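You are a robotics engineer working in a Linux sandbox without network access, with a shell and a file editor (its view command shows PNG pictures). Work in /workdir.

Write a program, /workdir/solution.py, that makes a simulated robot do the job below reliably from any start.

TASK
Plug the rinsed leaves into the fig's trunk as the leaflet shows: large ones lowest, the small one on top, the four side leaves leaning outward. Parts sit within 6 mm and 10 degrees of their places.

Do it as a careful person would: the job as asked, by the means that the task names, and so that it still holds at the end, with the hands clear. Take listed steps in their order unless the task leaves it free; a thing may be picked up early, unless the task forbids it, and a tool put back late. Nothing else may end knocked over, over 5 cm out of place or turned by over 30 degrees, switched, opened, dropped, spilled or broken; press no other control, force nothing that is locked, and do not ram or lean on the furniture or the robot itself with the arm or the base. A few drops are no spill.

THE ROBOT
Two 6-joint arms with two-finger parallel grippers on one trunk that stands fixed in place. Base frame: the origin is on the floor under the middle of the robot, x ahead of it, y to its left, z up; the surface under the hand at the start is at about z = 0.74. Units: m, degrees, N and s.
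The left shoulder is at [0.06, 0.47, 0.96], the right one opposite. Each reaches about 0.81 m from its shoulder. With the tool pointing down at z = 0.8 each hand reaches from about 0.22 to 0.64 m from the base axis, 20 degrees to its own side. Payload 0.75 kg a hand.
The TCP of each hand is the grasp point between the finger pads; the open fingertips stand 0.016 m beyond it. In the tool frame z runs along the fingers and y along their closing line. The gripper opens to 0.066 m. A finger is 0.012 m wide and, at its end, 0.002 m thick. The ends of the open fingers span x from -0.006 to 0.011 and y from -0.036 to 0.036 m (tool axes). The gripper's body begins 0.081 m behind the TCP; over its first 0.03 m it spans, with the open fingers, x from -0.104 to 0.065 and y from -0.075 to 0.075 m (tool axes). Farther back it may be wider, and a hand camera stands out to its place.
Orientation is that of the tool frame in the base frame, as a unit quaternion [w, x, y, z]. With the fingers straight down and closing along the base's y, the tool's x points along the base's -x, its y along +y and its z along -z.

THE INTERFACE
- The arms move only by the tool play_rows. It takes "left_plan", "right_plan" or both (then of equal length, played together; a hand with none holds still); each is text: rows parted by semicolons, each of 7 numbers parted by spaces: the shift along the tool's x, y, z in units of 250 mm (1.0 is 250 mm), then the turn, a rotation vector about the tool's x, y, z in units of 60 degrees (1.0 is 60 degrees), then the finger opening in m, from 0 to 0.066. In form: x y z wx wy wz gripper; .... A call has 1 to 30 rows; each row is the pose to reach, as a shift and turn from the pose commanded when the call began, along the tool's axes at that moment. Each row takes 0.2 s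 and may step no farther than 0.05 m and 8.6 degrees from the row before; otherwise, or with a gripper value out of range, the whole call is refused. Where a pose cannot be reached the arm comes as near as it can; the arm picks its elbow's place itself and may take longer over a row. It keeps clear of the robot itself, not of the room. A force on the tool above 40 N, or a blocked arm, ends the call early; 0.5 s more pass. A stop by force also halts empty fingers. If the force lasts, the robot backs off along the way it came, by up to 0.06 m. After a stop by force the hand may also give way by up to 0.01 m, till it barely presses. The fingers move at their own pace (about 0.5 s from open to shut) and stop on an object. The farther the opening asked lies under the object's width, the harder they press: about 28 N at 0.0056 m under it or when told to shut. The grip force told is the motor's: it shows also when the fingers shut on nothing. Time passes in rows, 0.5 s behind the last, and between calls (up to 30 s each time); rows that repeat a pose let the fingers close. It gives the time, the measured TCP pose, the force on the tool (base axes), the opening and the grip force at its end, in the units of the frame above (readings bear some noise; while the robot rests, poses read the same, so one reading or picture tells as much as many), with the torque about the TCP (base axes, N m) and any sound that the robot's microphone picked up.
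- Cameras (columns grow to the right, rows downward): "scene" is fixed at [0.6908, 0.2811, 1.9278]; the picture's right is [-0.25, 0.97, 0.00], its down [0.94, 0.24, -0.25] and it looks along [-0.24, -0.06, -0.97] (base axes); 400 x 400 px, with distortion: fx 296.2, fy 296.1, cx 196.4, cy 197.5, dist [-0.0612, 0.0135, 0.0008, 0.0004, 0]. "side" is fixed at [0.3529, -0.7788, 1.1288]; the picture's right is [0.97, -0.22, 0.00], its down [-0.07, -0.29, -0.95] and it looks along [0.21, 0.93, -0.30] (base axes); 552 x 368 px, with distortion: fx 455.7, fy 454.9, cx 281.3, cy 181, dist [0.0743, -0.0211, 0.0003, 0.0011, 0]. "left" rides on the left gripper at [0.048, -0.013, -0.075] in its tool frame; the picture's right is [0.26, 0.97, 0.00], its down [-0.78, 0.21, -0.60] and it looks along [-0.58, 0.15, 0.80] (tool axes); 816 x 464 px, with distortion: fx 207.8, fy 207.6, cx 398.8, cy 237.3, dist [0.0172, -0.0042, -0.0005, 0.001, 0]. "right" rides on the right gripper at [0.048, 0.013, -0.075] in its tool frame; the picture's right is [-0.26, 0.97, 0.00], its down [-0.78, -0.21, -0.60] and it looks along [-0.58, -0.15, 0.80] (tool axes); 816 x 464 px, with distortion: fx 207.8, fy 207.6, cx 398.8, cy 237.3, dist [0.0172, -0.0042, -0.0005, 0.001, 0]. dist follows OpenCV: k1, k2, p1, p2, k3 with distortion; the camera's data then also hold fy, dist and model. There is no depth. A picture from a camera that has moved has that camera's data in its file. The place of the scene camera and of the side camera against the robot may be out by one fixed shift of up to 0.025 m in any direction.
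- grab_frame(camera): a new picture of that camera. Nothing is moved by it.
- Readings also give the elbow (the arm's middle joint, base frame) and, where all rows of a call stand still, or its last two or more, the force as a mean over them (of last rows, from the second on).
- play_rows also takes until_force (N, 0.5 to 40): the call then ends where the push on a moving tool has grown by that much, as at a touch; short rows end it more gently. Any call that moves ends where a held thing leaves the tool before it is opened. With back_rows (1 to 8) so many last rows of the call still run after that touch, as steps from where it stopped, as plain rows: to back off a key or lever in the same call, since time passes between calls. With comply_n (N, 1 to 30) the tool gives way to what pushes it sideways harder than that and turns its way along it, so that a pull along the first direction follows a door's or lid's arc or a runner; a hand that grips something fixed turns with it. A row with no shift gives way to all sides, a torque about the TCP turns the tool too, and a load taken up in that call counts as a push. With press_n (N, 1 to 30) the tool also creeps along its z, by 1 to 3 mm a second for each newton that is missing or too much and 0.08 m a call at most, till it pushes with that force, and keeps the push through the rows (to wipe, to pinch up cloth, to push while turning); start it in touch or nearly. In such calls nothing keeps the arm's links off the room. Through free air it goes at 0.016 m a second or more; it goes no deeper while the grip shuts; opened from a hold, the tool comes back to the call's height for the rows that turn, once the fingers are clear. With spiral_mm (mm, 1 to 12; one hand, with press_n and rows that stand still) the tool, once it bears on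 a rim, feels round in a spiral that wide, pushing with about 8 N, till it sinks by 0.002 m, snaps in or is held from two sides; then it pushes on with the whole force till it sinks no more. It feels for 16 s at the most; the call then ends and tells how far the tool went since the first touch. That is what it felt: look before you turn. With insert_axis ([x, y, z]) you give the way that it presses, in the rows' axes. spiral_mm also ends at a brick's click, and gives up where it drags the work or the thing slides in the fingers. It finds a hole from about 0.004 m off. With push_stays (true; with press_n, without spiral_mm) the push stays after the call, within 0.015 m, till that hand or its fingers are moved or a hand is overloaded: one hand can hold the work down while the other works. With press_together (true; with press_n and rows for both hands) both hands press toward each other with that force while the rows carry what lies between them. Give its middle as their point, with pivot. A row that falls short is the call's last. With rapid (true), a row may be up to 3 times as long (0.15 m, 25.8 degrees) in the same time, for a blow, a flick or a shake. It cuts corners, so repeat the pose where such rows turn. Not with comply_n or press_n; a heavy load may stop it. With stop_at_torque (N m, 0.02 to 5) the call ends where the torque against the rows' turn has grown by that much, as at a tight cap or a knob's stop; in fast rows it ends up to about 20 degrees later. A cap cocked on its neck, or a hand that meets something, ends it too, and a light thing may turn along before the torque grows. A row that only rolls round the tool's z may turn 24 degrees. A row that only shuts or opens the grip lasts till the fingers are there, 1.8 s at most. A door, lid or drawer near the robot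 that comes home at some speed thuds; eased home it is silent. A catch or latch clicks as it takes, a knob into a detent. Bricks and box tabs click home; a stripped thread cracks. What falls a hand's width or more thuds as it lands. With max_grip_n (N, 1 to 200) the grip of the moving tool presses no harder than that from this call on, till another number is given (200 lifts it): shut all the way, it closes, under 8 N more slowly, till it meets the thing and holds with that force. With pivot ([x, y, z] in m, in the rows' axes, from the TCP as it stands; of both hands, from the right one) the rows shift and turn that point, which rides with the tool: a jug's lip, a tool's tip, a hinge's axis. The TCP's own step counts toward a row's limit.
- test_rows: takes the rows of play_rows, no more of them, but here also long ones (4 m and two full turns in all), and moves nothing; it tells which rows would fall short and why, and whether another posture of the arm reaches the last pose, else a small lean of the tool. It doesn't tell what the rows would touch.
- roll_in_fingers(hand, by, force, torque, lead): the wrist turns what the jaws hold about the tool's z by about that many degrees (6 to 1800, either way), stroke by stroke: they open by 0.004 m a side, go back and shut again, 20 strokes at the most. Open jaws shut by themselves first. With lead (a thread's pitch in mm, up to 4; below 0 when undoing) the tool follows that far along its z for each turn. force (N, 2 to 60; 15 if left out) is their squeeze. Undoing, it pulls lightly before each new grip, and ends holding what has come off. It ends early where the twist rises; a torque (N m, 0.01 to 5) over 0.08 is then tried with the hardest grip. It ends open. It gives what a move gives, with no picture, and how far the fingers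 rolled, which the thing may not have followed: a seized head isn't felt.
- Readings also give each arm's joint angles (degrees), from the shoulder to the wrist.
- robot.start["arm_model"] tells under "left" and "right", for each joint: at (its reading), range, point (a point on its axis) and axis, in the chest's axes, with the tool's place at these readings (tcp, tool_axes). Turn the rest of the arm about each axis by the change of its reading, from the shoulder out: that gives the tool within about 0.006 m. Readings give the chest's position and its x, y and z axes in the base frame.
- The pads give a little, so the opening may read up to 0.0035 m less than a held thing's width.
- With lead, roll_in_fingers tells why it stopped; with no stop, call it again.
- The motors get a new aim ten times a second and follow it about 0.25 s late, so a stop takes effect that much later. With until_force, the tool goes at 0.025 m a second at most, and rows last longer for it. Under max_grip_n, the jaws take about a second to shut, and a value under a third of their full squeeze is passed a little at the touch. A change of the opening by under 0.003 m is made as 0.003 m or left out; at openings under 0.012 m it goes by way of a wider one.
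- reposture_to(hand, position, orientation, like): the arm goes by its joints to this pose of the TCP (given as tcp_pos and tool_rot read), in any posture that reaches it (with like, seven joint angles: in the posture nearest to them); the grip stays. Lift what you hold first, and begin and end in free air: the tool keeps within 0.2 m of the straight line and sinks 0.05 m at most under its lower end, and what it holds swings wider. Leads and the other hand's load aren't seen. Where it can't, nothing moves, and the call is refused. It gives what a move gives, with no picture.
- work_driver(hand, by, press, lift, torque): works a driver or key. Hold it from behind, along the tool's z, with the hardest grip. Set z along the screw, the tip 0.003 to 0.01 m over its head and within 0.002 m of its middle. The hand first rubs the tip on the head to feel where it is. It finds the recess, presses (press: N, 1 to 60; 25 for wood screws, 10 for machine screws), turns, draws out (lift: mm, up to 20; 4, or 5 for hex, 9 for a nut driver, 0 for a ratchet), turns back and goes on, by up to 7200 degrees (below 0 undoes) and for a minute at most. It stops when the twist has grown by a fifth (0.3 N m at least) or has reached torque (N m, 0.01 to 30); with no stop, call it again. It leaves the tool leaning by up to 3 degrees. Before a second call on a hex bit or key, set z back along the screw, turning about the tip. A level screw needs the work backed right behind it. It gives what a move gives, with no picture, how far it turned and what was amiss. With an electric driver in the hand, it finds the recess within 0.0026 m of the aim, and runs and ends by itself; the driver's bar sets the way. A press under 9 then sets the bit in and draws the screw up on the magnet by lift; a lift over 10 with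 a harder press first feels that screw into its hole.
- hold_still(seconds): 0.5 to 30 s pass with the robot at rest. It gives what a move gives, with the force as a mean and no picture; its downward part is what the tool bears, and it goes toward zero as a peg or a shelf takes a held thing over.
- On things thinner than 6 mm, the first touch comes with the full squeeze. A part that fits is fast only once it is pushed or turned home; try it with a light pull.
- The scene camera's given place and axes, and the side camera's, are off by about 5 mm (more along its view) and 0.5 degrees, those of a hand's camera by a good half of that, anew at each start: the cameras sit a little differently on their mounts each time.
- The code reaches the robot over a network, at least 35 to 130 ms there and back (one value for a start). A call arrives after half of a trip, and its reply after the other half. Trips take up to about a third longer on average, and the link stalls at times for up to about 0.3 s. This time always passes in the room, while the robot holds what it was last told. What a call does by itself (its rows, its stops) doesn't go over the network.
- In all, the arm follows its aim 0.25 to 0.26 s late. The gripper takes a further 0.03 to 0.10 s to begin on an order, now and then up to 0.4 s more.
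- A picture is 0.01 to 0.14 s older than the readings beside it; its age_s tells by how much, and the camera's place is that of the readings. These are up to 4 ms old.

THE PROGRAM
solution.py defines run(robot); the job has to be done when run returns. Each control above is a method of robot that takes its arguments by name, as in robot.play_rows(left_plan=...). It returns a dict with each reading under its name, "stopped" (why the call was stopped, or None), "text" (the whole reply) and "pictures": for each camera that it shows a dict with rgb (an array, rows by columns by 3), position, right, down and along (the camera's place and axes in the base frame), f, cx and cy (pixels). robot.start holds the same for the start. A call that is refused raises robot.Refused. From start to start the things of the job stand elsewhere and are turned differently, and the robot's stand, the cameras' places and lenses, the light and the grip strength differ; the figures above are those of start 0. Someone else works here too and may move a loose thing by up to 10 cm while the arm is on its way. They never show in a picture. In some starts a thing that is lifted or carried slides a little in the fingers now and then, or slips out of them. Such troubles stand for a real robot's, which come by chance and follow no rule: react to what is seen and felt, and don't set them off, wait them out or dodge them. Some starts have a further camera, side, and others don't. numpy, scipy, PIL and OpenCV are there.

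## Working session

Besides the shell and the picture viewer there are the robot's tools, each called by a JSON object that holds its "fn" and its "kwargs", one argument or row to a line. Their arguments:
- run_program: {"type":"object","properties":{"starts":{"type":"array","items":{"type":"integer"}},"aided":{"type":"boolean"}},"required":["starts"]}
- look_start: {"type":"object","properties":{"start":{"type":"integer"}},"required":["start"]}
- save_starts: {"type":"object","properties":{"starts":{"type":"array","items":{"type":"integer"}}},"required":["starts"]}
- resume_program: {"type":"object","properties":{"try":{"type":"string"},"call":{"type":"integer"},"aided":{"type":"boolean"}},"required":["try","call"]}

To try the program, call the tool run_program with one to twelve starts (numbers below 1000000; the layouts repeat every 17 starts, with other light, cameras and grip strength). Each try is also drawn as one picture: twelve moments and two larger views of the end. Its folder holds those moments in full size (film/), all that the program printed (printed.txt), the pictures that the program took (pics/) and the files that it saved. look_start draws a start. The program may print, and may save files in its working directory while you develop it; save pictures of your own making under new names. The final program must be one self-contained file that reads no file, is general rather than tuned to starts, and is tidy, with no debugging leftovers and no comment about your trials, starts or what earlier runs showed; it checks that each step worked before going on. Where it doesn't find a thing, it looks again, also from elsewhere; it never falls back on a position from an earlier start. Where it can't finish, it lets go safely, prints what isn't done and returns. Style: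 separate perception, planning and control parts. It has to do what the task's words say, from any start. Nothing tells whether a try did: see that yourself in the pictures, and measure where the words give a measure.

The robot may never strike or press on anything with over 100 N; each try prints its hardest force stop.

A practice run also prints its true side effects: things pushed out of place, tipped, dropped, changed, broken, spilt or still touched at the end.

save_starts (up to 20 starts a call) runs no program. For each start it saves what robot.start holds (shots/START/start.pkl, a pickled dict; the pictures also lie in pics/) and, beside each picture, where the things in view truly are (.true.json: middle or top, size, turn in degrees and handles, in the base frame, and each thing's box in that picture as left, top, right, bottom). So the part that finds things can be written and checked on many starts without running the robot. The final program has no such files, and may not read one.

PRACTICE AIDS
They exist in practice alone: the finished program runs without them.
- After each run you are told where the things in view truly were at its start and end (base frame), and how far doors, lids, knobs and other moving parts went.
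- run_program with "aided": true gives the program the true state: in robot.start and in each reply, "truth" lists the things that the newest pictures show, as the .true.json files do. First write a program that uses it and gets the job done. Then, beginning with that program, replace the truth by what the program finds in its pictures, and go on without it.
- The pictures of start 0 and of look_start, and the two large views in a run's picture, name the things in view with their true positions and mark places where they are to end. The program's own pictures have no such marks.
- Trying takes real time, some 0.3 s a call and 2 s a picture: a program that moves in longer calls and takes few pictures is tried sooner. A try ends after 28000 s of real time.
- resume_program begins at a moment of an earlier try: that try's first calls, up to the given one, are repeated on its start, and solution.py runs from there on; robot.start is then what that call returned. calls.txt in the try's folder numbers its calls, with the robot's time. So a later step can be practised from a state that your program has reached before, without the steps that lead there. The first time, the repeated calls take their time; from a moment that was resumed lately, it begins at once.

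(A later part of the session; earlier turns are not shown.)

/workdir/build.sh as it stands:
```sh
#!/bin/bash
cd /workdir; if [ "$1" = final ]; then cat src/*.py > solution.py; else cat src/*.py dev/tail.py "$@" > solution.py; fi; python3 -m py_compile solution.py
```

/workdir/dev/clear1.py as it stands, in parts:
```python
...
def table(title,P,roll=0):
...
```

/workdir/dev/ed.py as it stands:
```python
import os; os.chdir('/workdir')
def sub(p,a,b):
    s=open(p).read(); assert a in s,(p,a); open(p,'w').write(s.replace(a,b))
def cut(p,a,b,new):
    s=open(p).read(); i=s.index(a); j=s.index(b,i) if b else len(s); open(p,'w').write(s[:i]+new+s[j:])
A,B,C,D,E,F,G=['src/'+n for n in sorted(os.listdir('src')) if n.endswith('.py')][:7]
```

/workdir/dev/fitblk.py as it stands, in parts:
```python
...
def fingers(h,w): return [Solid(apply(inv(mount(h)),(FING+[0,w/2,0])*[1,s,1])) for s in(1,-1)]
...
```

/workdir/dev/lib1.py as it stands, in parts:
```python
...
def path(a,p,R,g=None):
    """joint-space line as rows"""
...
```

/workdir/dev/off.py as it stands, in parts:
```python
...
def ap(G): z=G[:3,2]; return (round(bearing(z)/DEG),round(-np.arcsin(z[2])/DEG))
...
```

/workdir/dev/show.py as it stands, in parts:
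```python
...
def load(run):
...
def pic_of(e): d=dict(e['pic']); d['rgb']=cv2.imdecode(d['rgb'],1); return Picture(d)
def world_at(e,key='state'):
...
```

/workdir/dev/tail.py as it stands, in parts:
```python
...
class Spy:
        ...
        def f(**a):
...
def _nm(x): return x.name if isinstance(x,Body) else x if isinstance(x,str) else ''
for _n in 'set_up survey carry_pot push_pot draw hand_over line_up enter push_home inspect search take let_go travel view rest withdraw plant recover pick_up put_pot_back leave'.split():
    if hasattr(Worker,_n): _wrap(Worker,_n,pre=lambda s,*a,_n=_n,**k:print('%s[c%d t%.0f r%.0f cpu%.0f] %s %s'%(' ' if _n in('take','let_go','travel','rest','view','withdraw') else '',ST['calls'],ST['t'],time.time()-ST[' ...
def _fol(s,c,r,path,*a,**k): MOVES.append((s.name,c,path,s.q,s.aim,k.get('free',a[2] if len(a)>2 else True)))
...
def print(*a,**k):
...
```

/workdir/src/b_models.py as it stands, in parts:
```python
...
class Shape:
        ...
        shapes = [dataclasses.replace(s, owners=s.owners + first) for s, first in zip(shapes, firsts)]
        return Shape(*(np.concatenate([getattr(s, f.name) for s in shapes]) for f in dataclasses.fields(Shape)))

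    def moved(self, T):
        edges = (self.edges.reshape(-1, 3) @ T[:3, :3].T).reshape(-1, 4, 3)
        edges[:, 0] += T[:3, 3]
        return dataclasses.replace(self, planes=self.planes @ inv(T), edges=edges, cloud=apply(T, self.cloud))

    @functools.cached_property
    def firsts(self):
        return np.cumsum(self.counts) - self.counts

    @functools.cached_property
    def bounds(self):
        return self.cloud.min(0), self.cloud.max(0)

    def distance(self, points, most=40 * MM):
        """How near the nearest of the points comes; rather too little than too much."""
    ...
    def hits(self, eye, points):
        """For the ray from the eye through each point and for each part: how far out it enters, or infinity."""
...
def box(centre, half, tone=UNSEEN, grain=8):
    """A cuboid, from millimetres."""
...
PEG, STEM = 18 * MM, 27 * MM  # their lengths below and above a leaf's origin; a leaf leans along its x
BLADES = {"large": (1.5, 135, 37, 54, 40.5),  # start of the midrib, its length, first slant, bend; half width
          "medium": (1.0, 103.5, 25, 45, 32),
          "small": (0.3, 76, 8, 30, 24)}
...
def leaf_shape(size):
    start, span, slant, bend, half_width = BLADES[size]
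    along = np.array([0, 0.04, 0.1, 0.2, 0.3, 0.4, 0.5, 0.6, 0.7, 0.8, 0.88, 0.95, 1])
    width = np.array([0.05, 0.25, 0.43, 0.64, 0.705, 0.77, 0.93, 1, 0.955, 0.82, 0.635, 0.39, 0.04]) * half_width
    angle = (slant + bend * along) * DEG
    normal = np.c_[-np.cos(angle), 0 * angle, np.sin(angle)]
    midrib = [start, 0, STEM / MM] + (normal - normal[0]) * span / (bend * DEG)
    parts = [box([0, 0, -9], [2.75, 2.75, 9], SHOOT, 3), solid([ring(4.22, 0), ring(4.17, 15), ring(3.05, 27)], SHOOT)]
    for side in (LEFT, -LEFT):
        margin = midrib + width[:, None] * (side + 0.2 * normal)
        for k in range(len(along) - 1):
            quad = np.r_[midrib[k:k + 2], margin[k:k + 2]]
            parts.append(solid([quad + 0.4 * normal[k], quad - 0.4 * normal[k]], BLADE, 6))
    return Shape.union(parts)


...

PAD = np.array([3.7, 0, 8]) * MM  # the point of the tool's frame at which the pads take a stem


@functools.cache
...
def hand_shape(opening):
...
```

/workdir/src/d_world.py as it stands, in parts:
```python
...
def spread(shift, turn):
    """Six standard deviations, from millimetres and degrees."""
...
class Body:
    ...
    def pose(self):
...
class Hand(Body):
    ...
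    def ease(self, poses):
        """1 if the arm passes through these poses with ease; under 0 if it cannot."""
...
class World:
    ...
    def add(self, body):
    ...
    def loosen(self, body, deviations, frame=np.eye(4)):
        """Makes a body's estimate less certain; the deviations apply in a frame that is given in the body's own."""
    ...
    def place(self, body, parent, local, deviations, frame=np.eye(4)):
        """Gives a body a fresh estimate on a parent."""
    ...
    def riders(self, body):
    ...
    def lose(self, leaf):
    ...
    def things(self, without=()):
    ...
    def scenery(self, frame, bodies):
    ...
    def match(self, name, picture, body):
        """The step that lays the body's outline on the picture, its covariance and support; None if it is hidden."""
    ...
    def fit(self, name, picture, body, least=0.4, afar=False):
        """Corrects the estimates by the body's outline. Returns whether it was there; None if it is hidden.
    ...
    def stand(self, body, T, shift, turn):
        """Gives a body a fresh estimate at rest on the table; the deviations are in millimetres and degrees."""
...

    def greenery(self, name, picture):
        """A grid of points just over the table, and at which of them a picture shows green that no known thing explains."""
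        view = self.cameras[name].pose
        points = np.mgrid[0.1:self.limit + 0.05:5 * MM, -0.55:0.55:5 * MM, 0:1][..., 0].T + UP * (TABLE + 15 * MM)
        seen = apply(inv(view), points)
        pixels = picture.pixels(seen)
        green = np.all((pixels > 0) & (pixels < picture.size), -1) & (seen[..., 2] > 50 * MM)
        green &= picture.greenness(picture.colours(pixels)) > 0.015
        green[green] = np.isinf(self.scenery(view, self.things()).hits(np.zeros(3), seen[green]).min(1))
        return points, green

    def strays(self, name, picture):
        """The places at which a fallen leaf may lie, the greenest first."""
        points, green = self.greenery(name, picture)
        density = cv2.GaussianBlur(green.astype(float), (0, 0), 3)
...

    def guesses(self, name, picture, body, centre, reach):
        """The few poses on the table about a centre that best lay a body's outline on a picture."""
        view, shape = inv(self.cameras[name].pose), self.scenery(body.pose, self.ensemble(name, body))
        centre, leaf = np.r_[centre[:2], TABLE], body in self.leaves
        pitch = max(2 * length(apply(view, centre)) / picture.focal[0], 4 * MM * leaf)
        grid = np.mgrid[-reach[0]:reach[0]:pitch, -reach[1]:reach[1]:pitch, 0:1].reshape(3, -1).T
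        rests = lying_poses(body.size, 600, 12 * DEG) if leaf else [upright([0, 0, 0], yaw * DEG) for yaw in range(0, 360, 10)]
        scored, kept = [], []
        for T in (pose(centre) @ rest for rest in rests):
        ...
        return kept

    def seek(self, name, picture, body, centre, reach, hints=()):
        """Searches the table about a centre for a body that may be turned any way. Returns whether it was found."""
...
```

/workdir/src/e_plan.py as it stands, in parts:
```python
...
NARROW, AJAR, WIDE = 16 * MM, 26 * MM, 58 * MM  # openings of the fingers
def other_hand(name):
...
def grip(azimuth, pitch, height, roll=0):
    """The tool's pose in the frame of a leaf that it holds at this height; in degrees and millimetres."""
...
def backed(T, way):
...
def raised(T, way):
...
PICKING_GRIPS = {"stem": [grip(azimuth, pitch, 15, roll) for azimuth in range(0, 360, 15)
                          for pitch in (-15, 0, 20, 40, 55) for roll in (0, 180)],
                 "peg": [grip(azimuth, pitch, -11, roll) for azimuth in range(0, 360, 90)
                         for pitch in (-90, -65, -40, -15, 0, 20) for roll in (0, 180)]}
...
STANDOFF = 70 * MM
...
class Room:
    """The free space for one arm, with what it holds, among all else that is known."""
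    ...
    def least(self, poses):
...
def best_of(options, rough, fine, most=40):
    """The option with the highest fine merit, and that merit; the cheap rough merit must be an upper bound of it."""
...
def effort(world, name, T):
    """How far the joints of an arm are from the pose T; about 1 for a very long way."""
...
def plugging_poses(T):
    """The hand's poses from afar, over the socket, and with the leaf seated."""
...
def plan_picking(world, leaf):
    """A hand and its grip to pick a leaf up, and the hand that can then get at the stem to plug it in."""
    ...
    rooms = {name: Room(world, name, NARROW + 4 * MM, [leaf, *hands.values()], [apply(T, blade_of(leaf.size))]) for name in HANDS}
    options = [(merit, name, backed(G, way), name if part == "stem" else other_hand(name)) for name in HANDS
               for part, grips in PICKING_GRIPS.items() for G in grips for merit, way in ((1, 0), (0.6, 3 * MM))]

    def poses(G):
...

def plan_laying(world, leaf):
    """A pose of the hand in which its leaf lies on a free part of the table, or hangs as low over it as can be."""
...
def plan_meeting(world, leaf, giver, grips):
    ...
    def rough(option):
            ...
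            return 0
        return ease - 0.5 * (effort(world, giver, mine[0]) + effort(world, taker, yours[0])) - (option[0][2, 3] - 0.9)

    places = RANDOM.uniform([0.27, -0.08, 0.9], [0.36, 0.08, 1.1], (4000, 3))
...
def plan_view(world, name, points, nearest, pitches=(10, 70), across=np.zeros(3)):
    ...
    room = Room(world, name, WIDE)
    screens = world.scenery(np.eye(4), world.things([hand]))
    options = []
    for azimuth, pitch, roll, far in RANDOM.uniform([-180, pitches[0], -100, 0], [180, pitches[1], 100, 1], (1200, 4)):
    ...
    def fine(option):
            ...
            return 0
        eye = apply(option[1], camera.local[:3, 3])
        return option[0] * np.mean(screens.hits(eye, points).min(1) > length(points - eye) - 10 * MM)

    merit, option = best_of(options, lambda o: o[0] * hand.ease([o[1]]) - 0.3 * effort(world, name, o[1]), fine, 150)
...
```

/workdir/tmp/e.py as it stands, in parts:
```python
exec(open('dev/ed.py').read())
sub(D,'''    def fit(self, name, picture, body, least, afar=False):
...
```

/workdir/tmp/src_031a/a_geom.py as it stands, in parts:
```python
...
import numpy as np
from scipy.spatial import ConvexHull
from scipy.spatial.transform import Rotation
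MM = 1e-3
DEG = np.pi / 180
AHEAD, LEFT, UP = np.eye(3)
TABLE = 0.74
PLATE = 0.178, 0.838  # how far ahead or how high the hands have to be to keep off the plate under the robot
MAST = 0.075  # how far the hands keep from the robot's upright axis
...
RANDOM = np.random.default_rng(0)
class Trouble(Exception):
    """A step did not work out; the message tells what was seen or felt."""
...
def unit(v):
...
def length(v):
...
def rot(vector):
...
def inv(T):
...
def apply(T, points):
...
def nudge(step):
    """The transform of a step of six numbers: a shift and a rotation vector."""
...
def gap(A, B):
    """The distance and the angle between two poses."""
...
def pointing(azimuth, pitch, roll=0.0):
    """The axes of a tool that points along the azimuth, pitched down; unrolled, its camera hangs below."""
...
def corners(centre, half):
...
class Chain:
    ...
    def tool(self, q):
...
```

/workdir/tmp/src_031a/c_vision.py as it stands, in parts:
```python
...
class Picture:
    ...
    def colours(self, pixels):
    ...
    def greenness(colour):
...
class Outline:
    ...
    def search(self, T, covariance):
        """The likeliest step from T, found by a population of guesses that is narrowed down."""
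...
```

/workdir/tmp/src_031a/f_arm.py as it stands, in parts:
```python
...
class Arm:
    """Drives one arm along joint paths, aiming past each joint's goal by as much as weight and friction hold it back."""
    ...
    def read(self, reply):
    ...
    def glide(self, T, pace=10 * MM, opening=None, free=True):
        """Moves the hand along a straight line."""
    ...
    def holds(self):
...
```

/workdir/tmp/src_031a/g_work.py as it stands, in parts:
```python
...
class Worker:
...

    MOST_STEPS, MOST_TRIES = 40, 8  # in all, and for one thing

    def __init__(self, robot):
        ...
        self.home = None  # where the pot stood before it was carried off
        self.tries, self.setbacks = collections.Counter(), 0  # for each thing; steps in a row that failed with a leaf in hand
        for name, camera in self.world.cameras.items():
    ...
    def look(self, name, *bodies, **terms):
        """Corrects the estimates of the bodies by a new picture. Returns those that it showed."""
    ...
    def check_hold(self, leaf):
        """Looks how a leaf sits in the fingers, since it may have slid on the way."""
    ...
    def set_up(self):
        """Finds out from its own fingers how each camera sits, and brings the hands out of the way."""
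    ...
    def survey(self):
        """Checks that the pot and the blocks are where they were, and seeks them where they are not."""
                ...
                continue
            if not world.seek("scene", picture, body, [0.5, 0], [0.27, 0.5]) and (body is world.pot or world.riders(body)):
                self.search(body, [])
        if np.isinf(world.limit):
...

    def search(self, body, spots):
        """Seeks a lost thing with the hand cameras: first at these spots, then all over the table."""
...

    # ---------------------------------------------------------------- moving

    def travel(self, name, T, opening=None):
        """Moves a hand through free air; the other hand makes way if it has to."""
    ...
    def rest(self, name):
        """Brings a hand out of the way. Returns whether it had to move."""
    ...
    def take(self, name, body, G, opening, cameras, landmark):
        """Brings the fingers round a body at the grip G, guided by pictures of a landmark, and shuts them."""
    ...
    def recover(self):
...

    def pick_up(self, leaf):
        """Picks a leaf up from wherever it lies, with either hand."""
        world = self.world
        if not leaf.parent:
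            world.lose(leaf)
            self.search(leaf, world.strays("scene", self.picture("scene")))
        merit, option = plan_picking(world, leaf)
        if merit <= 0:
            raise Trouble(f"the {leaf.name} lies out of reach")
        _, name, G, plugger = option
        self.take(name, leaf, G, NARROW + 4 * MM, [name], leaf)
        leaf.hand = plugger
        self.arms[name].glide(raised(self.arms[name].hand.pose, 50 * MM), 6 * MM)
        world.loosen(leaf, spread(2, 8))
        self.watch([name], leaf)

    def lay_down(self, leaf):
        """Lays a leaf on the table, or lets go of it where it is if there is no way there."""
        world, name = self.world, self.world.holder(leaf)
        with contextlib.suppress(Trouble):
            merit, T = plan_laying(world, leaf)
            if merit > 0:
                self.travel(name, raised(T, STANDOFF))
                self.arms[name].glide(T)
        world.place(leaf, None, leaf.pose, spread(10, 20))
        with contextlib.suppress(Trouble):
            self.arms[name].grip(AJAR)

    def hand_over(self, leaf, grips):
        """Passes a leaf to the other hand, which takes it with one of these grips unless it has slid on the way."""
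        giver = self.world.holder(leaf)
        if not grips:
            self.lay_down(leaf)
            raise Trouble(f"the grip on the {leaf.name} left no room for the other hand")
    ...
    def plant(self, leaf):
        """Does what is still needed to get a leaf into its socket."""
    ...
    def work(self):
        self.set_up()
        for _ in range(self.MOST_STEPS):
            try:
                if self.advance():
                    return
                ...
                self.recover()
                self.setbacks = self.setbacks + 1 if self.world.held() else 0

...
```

```bash
cd /workdir && python3 - <<'EOF'
exec(open('dev/ed.py').read())
sub(A,"PLATE = 0.178, 0.838 ","PLATE = 0.19, 0.85 ")
# midrib as a function
cut(B,'@functools.cache\ndef leaf_shape','    parts = [box([0, 0, -9]','''def midrib_of(size, along):
    """Points at these shares of the way along a blade's midrib, in millimetres, and the blade's normals there."""
    start, span, slant, bend, _ = BLADES[size]
    angle = (slant + bend * np.r_[0, along]) * DEG
    normal = np.c_[-np.cos(angle), 0 * angle, np.sin(angle)]
    return [start, 0, STEM / MM] + (normal[1:] - normal[0]) * span / (bend * DEG), normal[1:]


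@functools.cache
def leaf_shape(size):
    along = np.array([0, 0.04, 0.1, 0.2, 0.3, 0.4, 0.5, 0.6, 0.7, 0.8, 0.88, 0.95, 1])
    width = np.array([0.05, 0.25, 0.43, 0.64, 0.705, 0.77, 0.93, 1, 0.955, 0.82, 0.635, 0.39, 0.04]) * BLADES[size][-1]
    midrib, normal = midrib_of(size, along)
''')
sub(B,'''PAD = np.array([3.7, 0, 8]) * MM  # the point of the tool's frame at which the pads take a stem
''','''PAD = np.array([3.7, 0, 8]) * MM  # the point of the tool's frame at which the pads take a stem
FINGERTIP = np.array([4.3, 0, 16]) * MM
''')
cut(D,'    def seek(self, name, picture, body, centre, reach, hints=()):',None,'''    def seek(self, name, picture, body, centres, reach, hints=()):
        """Searches the table about these centres for a body that may be turned any way. Returns whether it was found."""
        def merit(T):
            self.stand(body, T, 12, 10)
            step, _, support = self.match(name, picture, body) or (np.zeros(6), None, 0)
            shape = body.shape.moved(T @ nudge(step))
            near = green[length(green - shape.cloud.mean(0)) < 75 * MM]
            return support + 0.5 * np.isfinite(shape.hits(eye, near).min(1)).sum() / (len(near) + 10), T @ nudge(step)

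        self.lost.add(body)
        last, eye, fallen = body.pose, self.cameras[name].pose[:3, 3], body in self.leaves
        green = np.compress(*self.greenery(name, picture)) if fallen else np.zeros((0, 3))
        guesses = [T for centre in centres for T in self.guesses(name, picture, body, centre, reach)]
        if checked := [merit(T) for T in [*hints, *guesses]]:
            self.stand(body, max(checked, key=lambda entry: entry[0])[1], 25, 10)
            if self.fit(name, picture, body, 0.68 if fallen else 0.52):
                self.lost.discard(body)
                return True
        self.place(body, None, last, spread(50, 30))
        return False
''')
sub(D,'''        green = np.compress(*self.greenery(name, picture)) if fallen else np.zeros((0, 3))
''','''        green = self.greenery(name, picture)[0] if fallen else np.zeros((0, 3))
''')
cut(D,'    def greenery(self','    def guesses(self','''    def greenery(self, name, picture):
        """The points over the table at which a picture shows green that no known thing explains, and their clusters."""
        view = self.cameras[name].pose
        points = np.mgrid[0.1:self.limit + 0.05:5 * MM, -0.55:0.55:5 * MM, 0:1][..., 0].T + UP * (TABLE + 15 * MM)
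        seen = apply(inv(view), points)
        pixels = picture.pixels(seen)
        green = np.all((pixels > 0) & (pixels < picture.size), -1) & (seen[..., 2] > 50 * MM)
        green &= picture.greenness(picture.colours(pixels)) > 0.015
        green[green] = np.isinf(self.scenery(view, self.things()).hits(np.zeros(3), seen[green]).min(1))
        density = cv2.GaussianBlur(green.astype(float), (0, 0), 3)
        peaks = (density == cv2.dilate(density, np.ones((15, 15)))) & (density > 0.15)
        return points[green], list(points[peaks][np.argsort(-density[peaks])])

''')
sub(E,'''    options = [(merit, name, backed(G, way), name if part == "stem" else other_hand(name)) for name in HANDS
               for part, grips in PICKING_GRIPS.items() for G in grips for merit, way in ((1, 0), (0.6, 3 * MM))]
''','''    options = [(merit * RANDOM.uniform(0.8, 1), name, backed(G, way), name if part == "stem" else other_hand(name))
               for name in HANDS for part, grips in PICKING_GRIPS.items() for G in grips
               for merit, way in ((1, 0), (0.6, 3 * MM))]
''')
sub(E,'''def plan_laying(world, leaf):''','''def plan_dragging(world, leaf):
    """A hand, its pose with the fingertips on a fallen leaf's midrib, and the way to drag it to a freer place."""
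    rooms = {name: Room(world, name, 0, [leaf, *world.hands.values()]) for name in HANDS}
    around, cloud = KDTree(rooms["left"].cloud), apply(leaf.pose, leaf.shape.cloud[::4])
    options = []
    for spot in apply(leaf.pose, midrib_of(leaf.size, RANDOM.uniform(0.15, 0.85, 2000))[0] * MM):
        axes = pointing(*RANDOM.uniform([-180, 45, -180], [180, 90, 180]) * DEG)
        way = rot(UP * RANDOM.uniform(-np.pi, np.pi)) @ AHEAD * RANDOM.uniform(40, 110) * MM
        options += [(name, pose(spot - axes @ FINGERTIP, axes), way) for name in HANDS]

    def poses(T, way):
        return [raised(T, STANDOFF), *(raised(pose(way * share) @ T, 10 * MM) for share in (0, 0.5, 1))]

    def freedom(way):
        x = cloud[:, 0] + way[0]
        return min(around.query(cloud + way)[0].min(), x.min() - PLATE[0], world.limit - 0.13 - x.max(), 0.1)

    def rough(option):
        name, T, way = option
        if (ease := world.hands[name].ease(poses(T, way))) <= 0 or freedom(way / 2) < freedom(0 * way) - 5 * MM:
            return 0
        return min(2 * ease, 1) * -T[2, 2] * (0.1 + (freedom(way) - freedom(0 * way)) / 0.1)

    return best_of(options, rough, lambda o: rooms[o[0]].least(poses(*o[1:])) / (5 * MM), len(options))


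def plan_laying(world, leaf):''')
sub(A,"from scipy.spatial import ConvexHull","from scipy.spatial import ConvexHull, KDTree")
sub(E,'''        eye = apply(option[1], camera.local[:3, 3])
        return option[0] * np.mean(screens.hits(eye, points).min(1) > length(points - eye) - 10 * MM)
''','''        eye, seen = apply(option[1], camera.local[:3, 3]), apply(inv(option[1] @ camera.local), points)
        shown = np.isinf(fingers.hits(np.zeros(3), seen).min(1)) & (np.abs(seen[:, 1]) < seen[:, 2])
        return option[0] * np.mean(shown & (screens.hits(eye, points).min(1) > length(points - eye) - 10 * MM))
''')
sub(E,'''    screens = world.scenery(np.eye(4), world.things([hand]))
''','''    screens, fingers = world.scenery(np.eye(4), world.things([hand])), hand_shape(WIDE).moved(inv(camera.local))
''')
sub(E,'''        return ease - 0.5 * (effort(world, giver, mine[0]) + effort(world, taker, yours[0])) - (option[0][2, 3] - 0.9)
''','''        x, _, z = apply(option[0], leaf.shape.cloud.mean(0))
        risk = z - 0.9 + 3 * max(0.32 - x, 0)
        return ease - risk - 0.5 * (effort(world, giver, mine[0]) + effort(world, taker, yours[0]))
''')
sub(G,'''world.seek("scene", picture, body, [0.5, 0], [0.27, 0.5])''','''world.seek("scene", picture, body, [[0.5, 0]], [0.27, 0.5])''')
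sub(G,"self.search(body, [])","self.search(body)")
cut(G,'    def search(self, body, spots):','    # ---------------------------------------------------------------- moving','''    def search(self, body, spots=()):
        """Seeks a lost thing with the hand cameras: first at these spots, then all over the table."""
        world, fallen = self.world, body in self.world.leaves
        for x, y, *_ in [*spots, *itertools.product((0.45, 0.28, 0.6), (0, 0.2, -0.2, 0.38, -0.38))]:
            spot = np.array([x, y, TABLE + 15 * MM])
            for name in HANDS if y > 0 else HANDS[::-1]:
                if self.view(name, corners(spot, [40 * MM, 40 * MM, 0]), 0.19 if fallen else 0.36, pitches=(45, 85)):
                    picture = self.picture(name)
                    centres, reach = (world.greenery(name, picture)[1][:4], 0.04) if fallen else ([spot], 0.13)
                    if world.seek(name, picture, body, centres, [reach, reach]):
                        return
                    self.rest(name)
                    break
        raise Trouble(f"the {body.name} is nowhere to be seen")

    def find_fallen(self, leaf):
        """Finds a fallen leaf roughly from above, and then exactly with a hand camera that sees it from the side."""
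        world, picture = self.world, self.picture("scene")
        world.lose(leaf)
        spots = world.greenery("scene", picture)[1]
        if world.seek("scene", picture, leaf, spots[:12], [0.04, 0.04]):
            rough, points = leaf.pose, apply(leaf.pose, np.r_[[-UP * PEG], midrib_of(leaf.size, [0, 0.5, 1])[0] * MM])
            world.lose(leaf)
            for name in (HANDS if rough[1, 3] > 0 else HANDS[::-1]) * 2:
                if self.view(name, points, 0.18, pitches=(35, 85), across=unit(points[-1] - points[0])):
                    if world.seek(name, self.picture(name), leaf, [points[2]], [0.03, 0.03], [rough]):
                        return
                    self.rest(name)
        self.search(leaf, spots[:3])

''')
cut(G,'    def pick_up(self, leaf):','    def lay_down(self, leaf):','''    def pick_up(self, leaf):
        """Picks a leaf up from wherever it lies, with either hand; one that lies badly is dragged elsewhere first."""
        world = self.world
        if not leaf.parent:
            self.find_fallen(leaf)
        merit, option = plan_picking(world, leaf)
        if not leaf.parent and (merit < 0.1 or self.setbacks >= 3) and (dragging := plan_dragging(world, leaf))[0] > 0:
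            return self.drag(leaf, *dragging[1])
        if merit <= 0:
            raise Trouble(f"the {leaf.name} lies out of reach")
        _, name, G, plugger = option
        self.take(name, leaf, G, NARROW + 4 * MM, [name], leaf)
        leaf.hand = plugger
        self.arms[name].glide(raised(self.arms[name].hand.pose, 50 * MM), 6 * MM)
        world.loosen(leaf, spread(2, 8))
        self.check_hold(leaf)

    def drag(self, leaf, name, T, way):
        """Draws a leaf along the table under the tips of the shut fingers."""
        arm, spot = self.arms[name], apply(inv(leaf.pose) @ T, FINGERTIP)
        self.travel(name, raised(T, STANDOFF), AJAR)
        for rise in (30 * MM, 10 * MM):
            self.look(name, leaf, least=0.5)
            T = pose(apply(leaf.pose, spot) - apply(T, FINGERTIP)) @ T
            arm.glide(raised(T, rise))
        arm.grip(0)
        self.world.lose(leaf)
        arm.glide(raised(T, -7 * MM), 3 * MM, free=False)
        arm.glide(raised(pose(way) @ T, -7 * MM), 4 * MM, free=False)
        arm.glide(raised(arm.hand.pose, STANDOFF), opening=NARROW)
        self.rest(name)

''')
sub(G,"MOST_STEPS, MOST_TRIES = 40, 8","MOST_STEPS, MOST_TRIES = 50, 12")
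sub(G,"# for each thing; steps in a row that failed with a leaf in hand","# for each thing; failed steps in a row, with no leaf taken up or lost")
sub(G,"""        for _ in range(self.MOST_STEPS):
            try:""","""        for _ in range(self.MOST_STEPS):
            held = self.world.held()
            try:""")
sub(G,"self.setbacks + 1 if self.world.held() else 0","self.setbacks + 1 if self.world.held() is held else 0")
sub('dev/tail.py',"inspect search take","inspect search find_fallen drag lay_down check_hold take")
sub('dev/tail.py',"in('take','let_go'","in('take','check_hold','let_go'")
EOF
cat > dev/tr5.py <<'EOF'
def trial(w):
    W=w.world; seed=int(w.robot.start['left_tcp_pos'][0]*1e4); rg=np.random.default_rng(seed); f=Arm.follow; S=dict(n=0,armed=True,cnt=0)
    class Dropped(Exception): pass
    def follow(s,path,pace,opening=None,free=True):
        r=W.riders(s.hand)
        if S['armed'] and r and r[0] is not W.pot and s.holds() and pace>20*MM and (d:=gap(s.chain.tool(s.q),s.chain.tool(path[0]))[0])>.04:
            S['cnt']-=1
            if S['cnt']<0:
                sh=min(1,rg.uniform(.04,.14)/d); f(s,[s.q+(path[0]-s.q)*sh],pace,opening,free)
                print('DROP',r[0].name,np.round(apply(r[0].pose,r[0].shape.cloud.mean(0)),2)); s.grip(AJAR); s.grip(AJAR); s.grip(0); raise Dropped()
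        f(s,path,pace,opening,free)
    Arm.follow=follow
    def line_up(leaf,seat):
        w.travel(leaf.hand, plugging_poses(W.pot.pose @ seat @ inv(leaf.local))[0]); a=w.arms[leaf.hand]; print('DROP late'); a.grip(AJAR); a.grip(AJAR); a.grip(0); raise Dropped()
    w.line_up=line_up
    w.set_up(); order=list(W.leaves); k=[0,1,2,3,4,0,1][seed%7]; leaf=order[k]; drops=0; fails=0
    while drops<7:
        held=W.held()
        try:
            w.survey(); w.plant(leaf); w.setbacks=0; fails+=1
        except Dropped:
            drops+=1; fails=0; w.setbacks=0; S['cnt']=rg.integers(0,3); w.recover()
        except Trouble as t:
            print('Trying again:',str(t)[:90]); w.recover(); fails+=1; w.setbacks=w.setbacks+1 if W.held() is held else 0
        if W.held() and w.setbacks>=3: w.lay_down(leaf); w.recover(); w.setbacks=0
        if fails>8: print('GAVE UP after drop',drops); break
    print('drops',drops)
EOF
./build.sh dev/tr5.py; python3 - <<'EOF'
exec(open('/workdir/dev/show.py').read().split("if __name__")[0])
EV=pickle.load(open('tmp/ev.pkl','rb'))
seen=set()
for k,e in enumerate(EV):
    if e['ref'] or (e['run'],e['name']) in seen: continue
    seen.add((e['run'],e['name']))
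    W,by=world_at(e['scene']); pic=pic_of(e['scene']); W.limit=max(b.pose[0,3] for b in W.blocks+[W.pot])+.2; leaf=by[e['name']]; t=time.time()
    r=W.seek('scene',pic,leaf,W.greenery('scene',pic)[1][:12],[.04,.04]); t1=time.time()
    if not r: print(k,e['run'],'not found'); continue
    m,o=plan_picking(W,leaf); t2=time.time(); m2,o2=plan_dragging(W,leaf)
    print(k,e['run'],leaf.size,apply(leaf.pose,leaf.shape.cloud.mean(0)).round(2),'pick %.2f drag %.2f'%(m,m2),o2 and (o2[0],ap(o2[1]),(o2[2]*1e3).round()),'t %.0f %.0f %.0f'%(t1-t,t2-t1,time.time()-t2))
EOF
```

```text
0 026_start34 large [ 0.79 -0.22  0.75] pick -inf drag -10.52 ('right', (0, 46), array([-13., -46.,   0.])) t 2 0 0
16 026_start35 large [ 0.38 -0.04  0.79] pick 0.44 drag 0.54 ('right', (17, 85), array([-44., -97.,   0.])) t 6 0 13
31 026_start36 large [ 0.53 -0.17  0.77] pick 0.52 drag 0.49 ('right', (120, 74), array([-46.,  52.,   0.])) t 13 0 1
49 027_start35 medium [0.48 0.31 0.76] pick 0.97 drag 0.90 ('left', (74, 77), array([-19., 106.,   0.])) t 5 0 1
53 027_start36 large [0.24 0.02 0.77] pick 0.67 drag 0.82 ('left', (-127, 71), array([ 77., -77.,   0.])) t 10 0 17
58 027_start36 medium [0.26 0.08 0.75] pick -0.05 drag 0.47 ('left', (32, 78), array([55., 63.,  0.])) t 16 1 3
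62 027_start36 medium [0.27 0.04 0.76] pick 0.91 drag 0.55 ('right', (153, 70), array([ 73., -77.,   0.])) t 15 0 3
66 027_start36 small [0.33 0.05 0.75] pick 0.18 drag 0.49 ('left', (15, 73), array([ 10., -95.,   0.])) t 14 1 2
77 027_start38 medium [ 0.22 -0.04  0.75] pick -0.17 drag 1.05 ('left', (-148, 75), array([99., 15.,  0.])) t 19 1 18
80 027_start38 small [0.42 0.2  0.75] pick 0.00 drag 0.77 ('left', (69, 79), array([-108.,    1.,    0.])) t 17 0 2
88 029_start44 large [0.32 0.27 0.76] pick 0.95 drag 0.29 ('left', (-102, 73), array([ 3., 96.,  0.])) t 15 0 4
96 029_start45 large [ 0.43 -0.14  0.77] pick 0.88 drag 0.63 ('right', (93, 78), array([ 2., 79.,  0.])) t 6 0 1
100 029_start46 large [0.39 0.06 0.77] pick 0.71 drag 0.80 ('left', (175, 80), array([-84.,  53.,   0.])) t 3 0 3
106 029_start46 not found
110 029_start46 medium [ 0.27 -0.24  0.76] pick 0.89 drag 0.54 ('right', (-165, 78), array([46., 93.,  0.])) t 4 0 3
113 029_start46 small [0.53 0.07 0.77] pick 0.82 drag 0.24 ('left', (-80, 77), array([-15.,  38.,   0.])) t 8 0 1
114 029_start47 large [0.39 0.12 0.75] pick 0.95 drag 0.73 ('left', (-140, 79), array([-76.,  72.,   0.])) t 4 0 3
116 029_start47 large [ 0.74 -0.17  0.77] pick -inf drag -inf None t 4 0 0
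122 029_start47 medium [0.23 0.   0.75] pick -0.14 drag 1.10 ('right', (105, 72), array([106., -23.,   0.])) t 7 0 12
125 029_start47 small [0.58 0.18 0.76] pick 0.92 drag 0.44 ('left', (-80, 66), array([-38., -33.,   0.])) t 7 0 1
```

```bash
cd /workdir && sed -i 's|/ (5 \* MM), len(options))|/ (5 * MM), 1500)|' src/e_plan.py && ./build.sh dev/tr5.py
```

```text
(no output)
```

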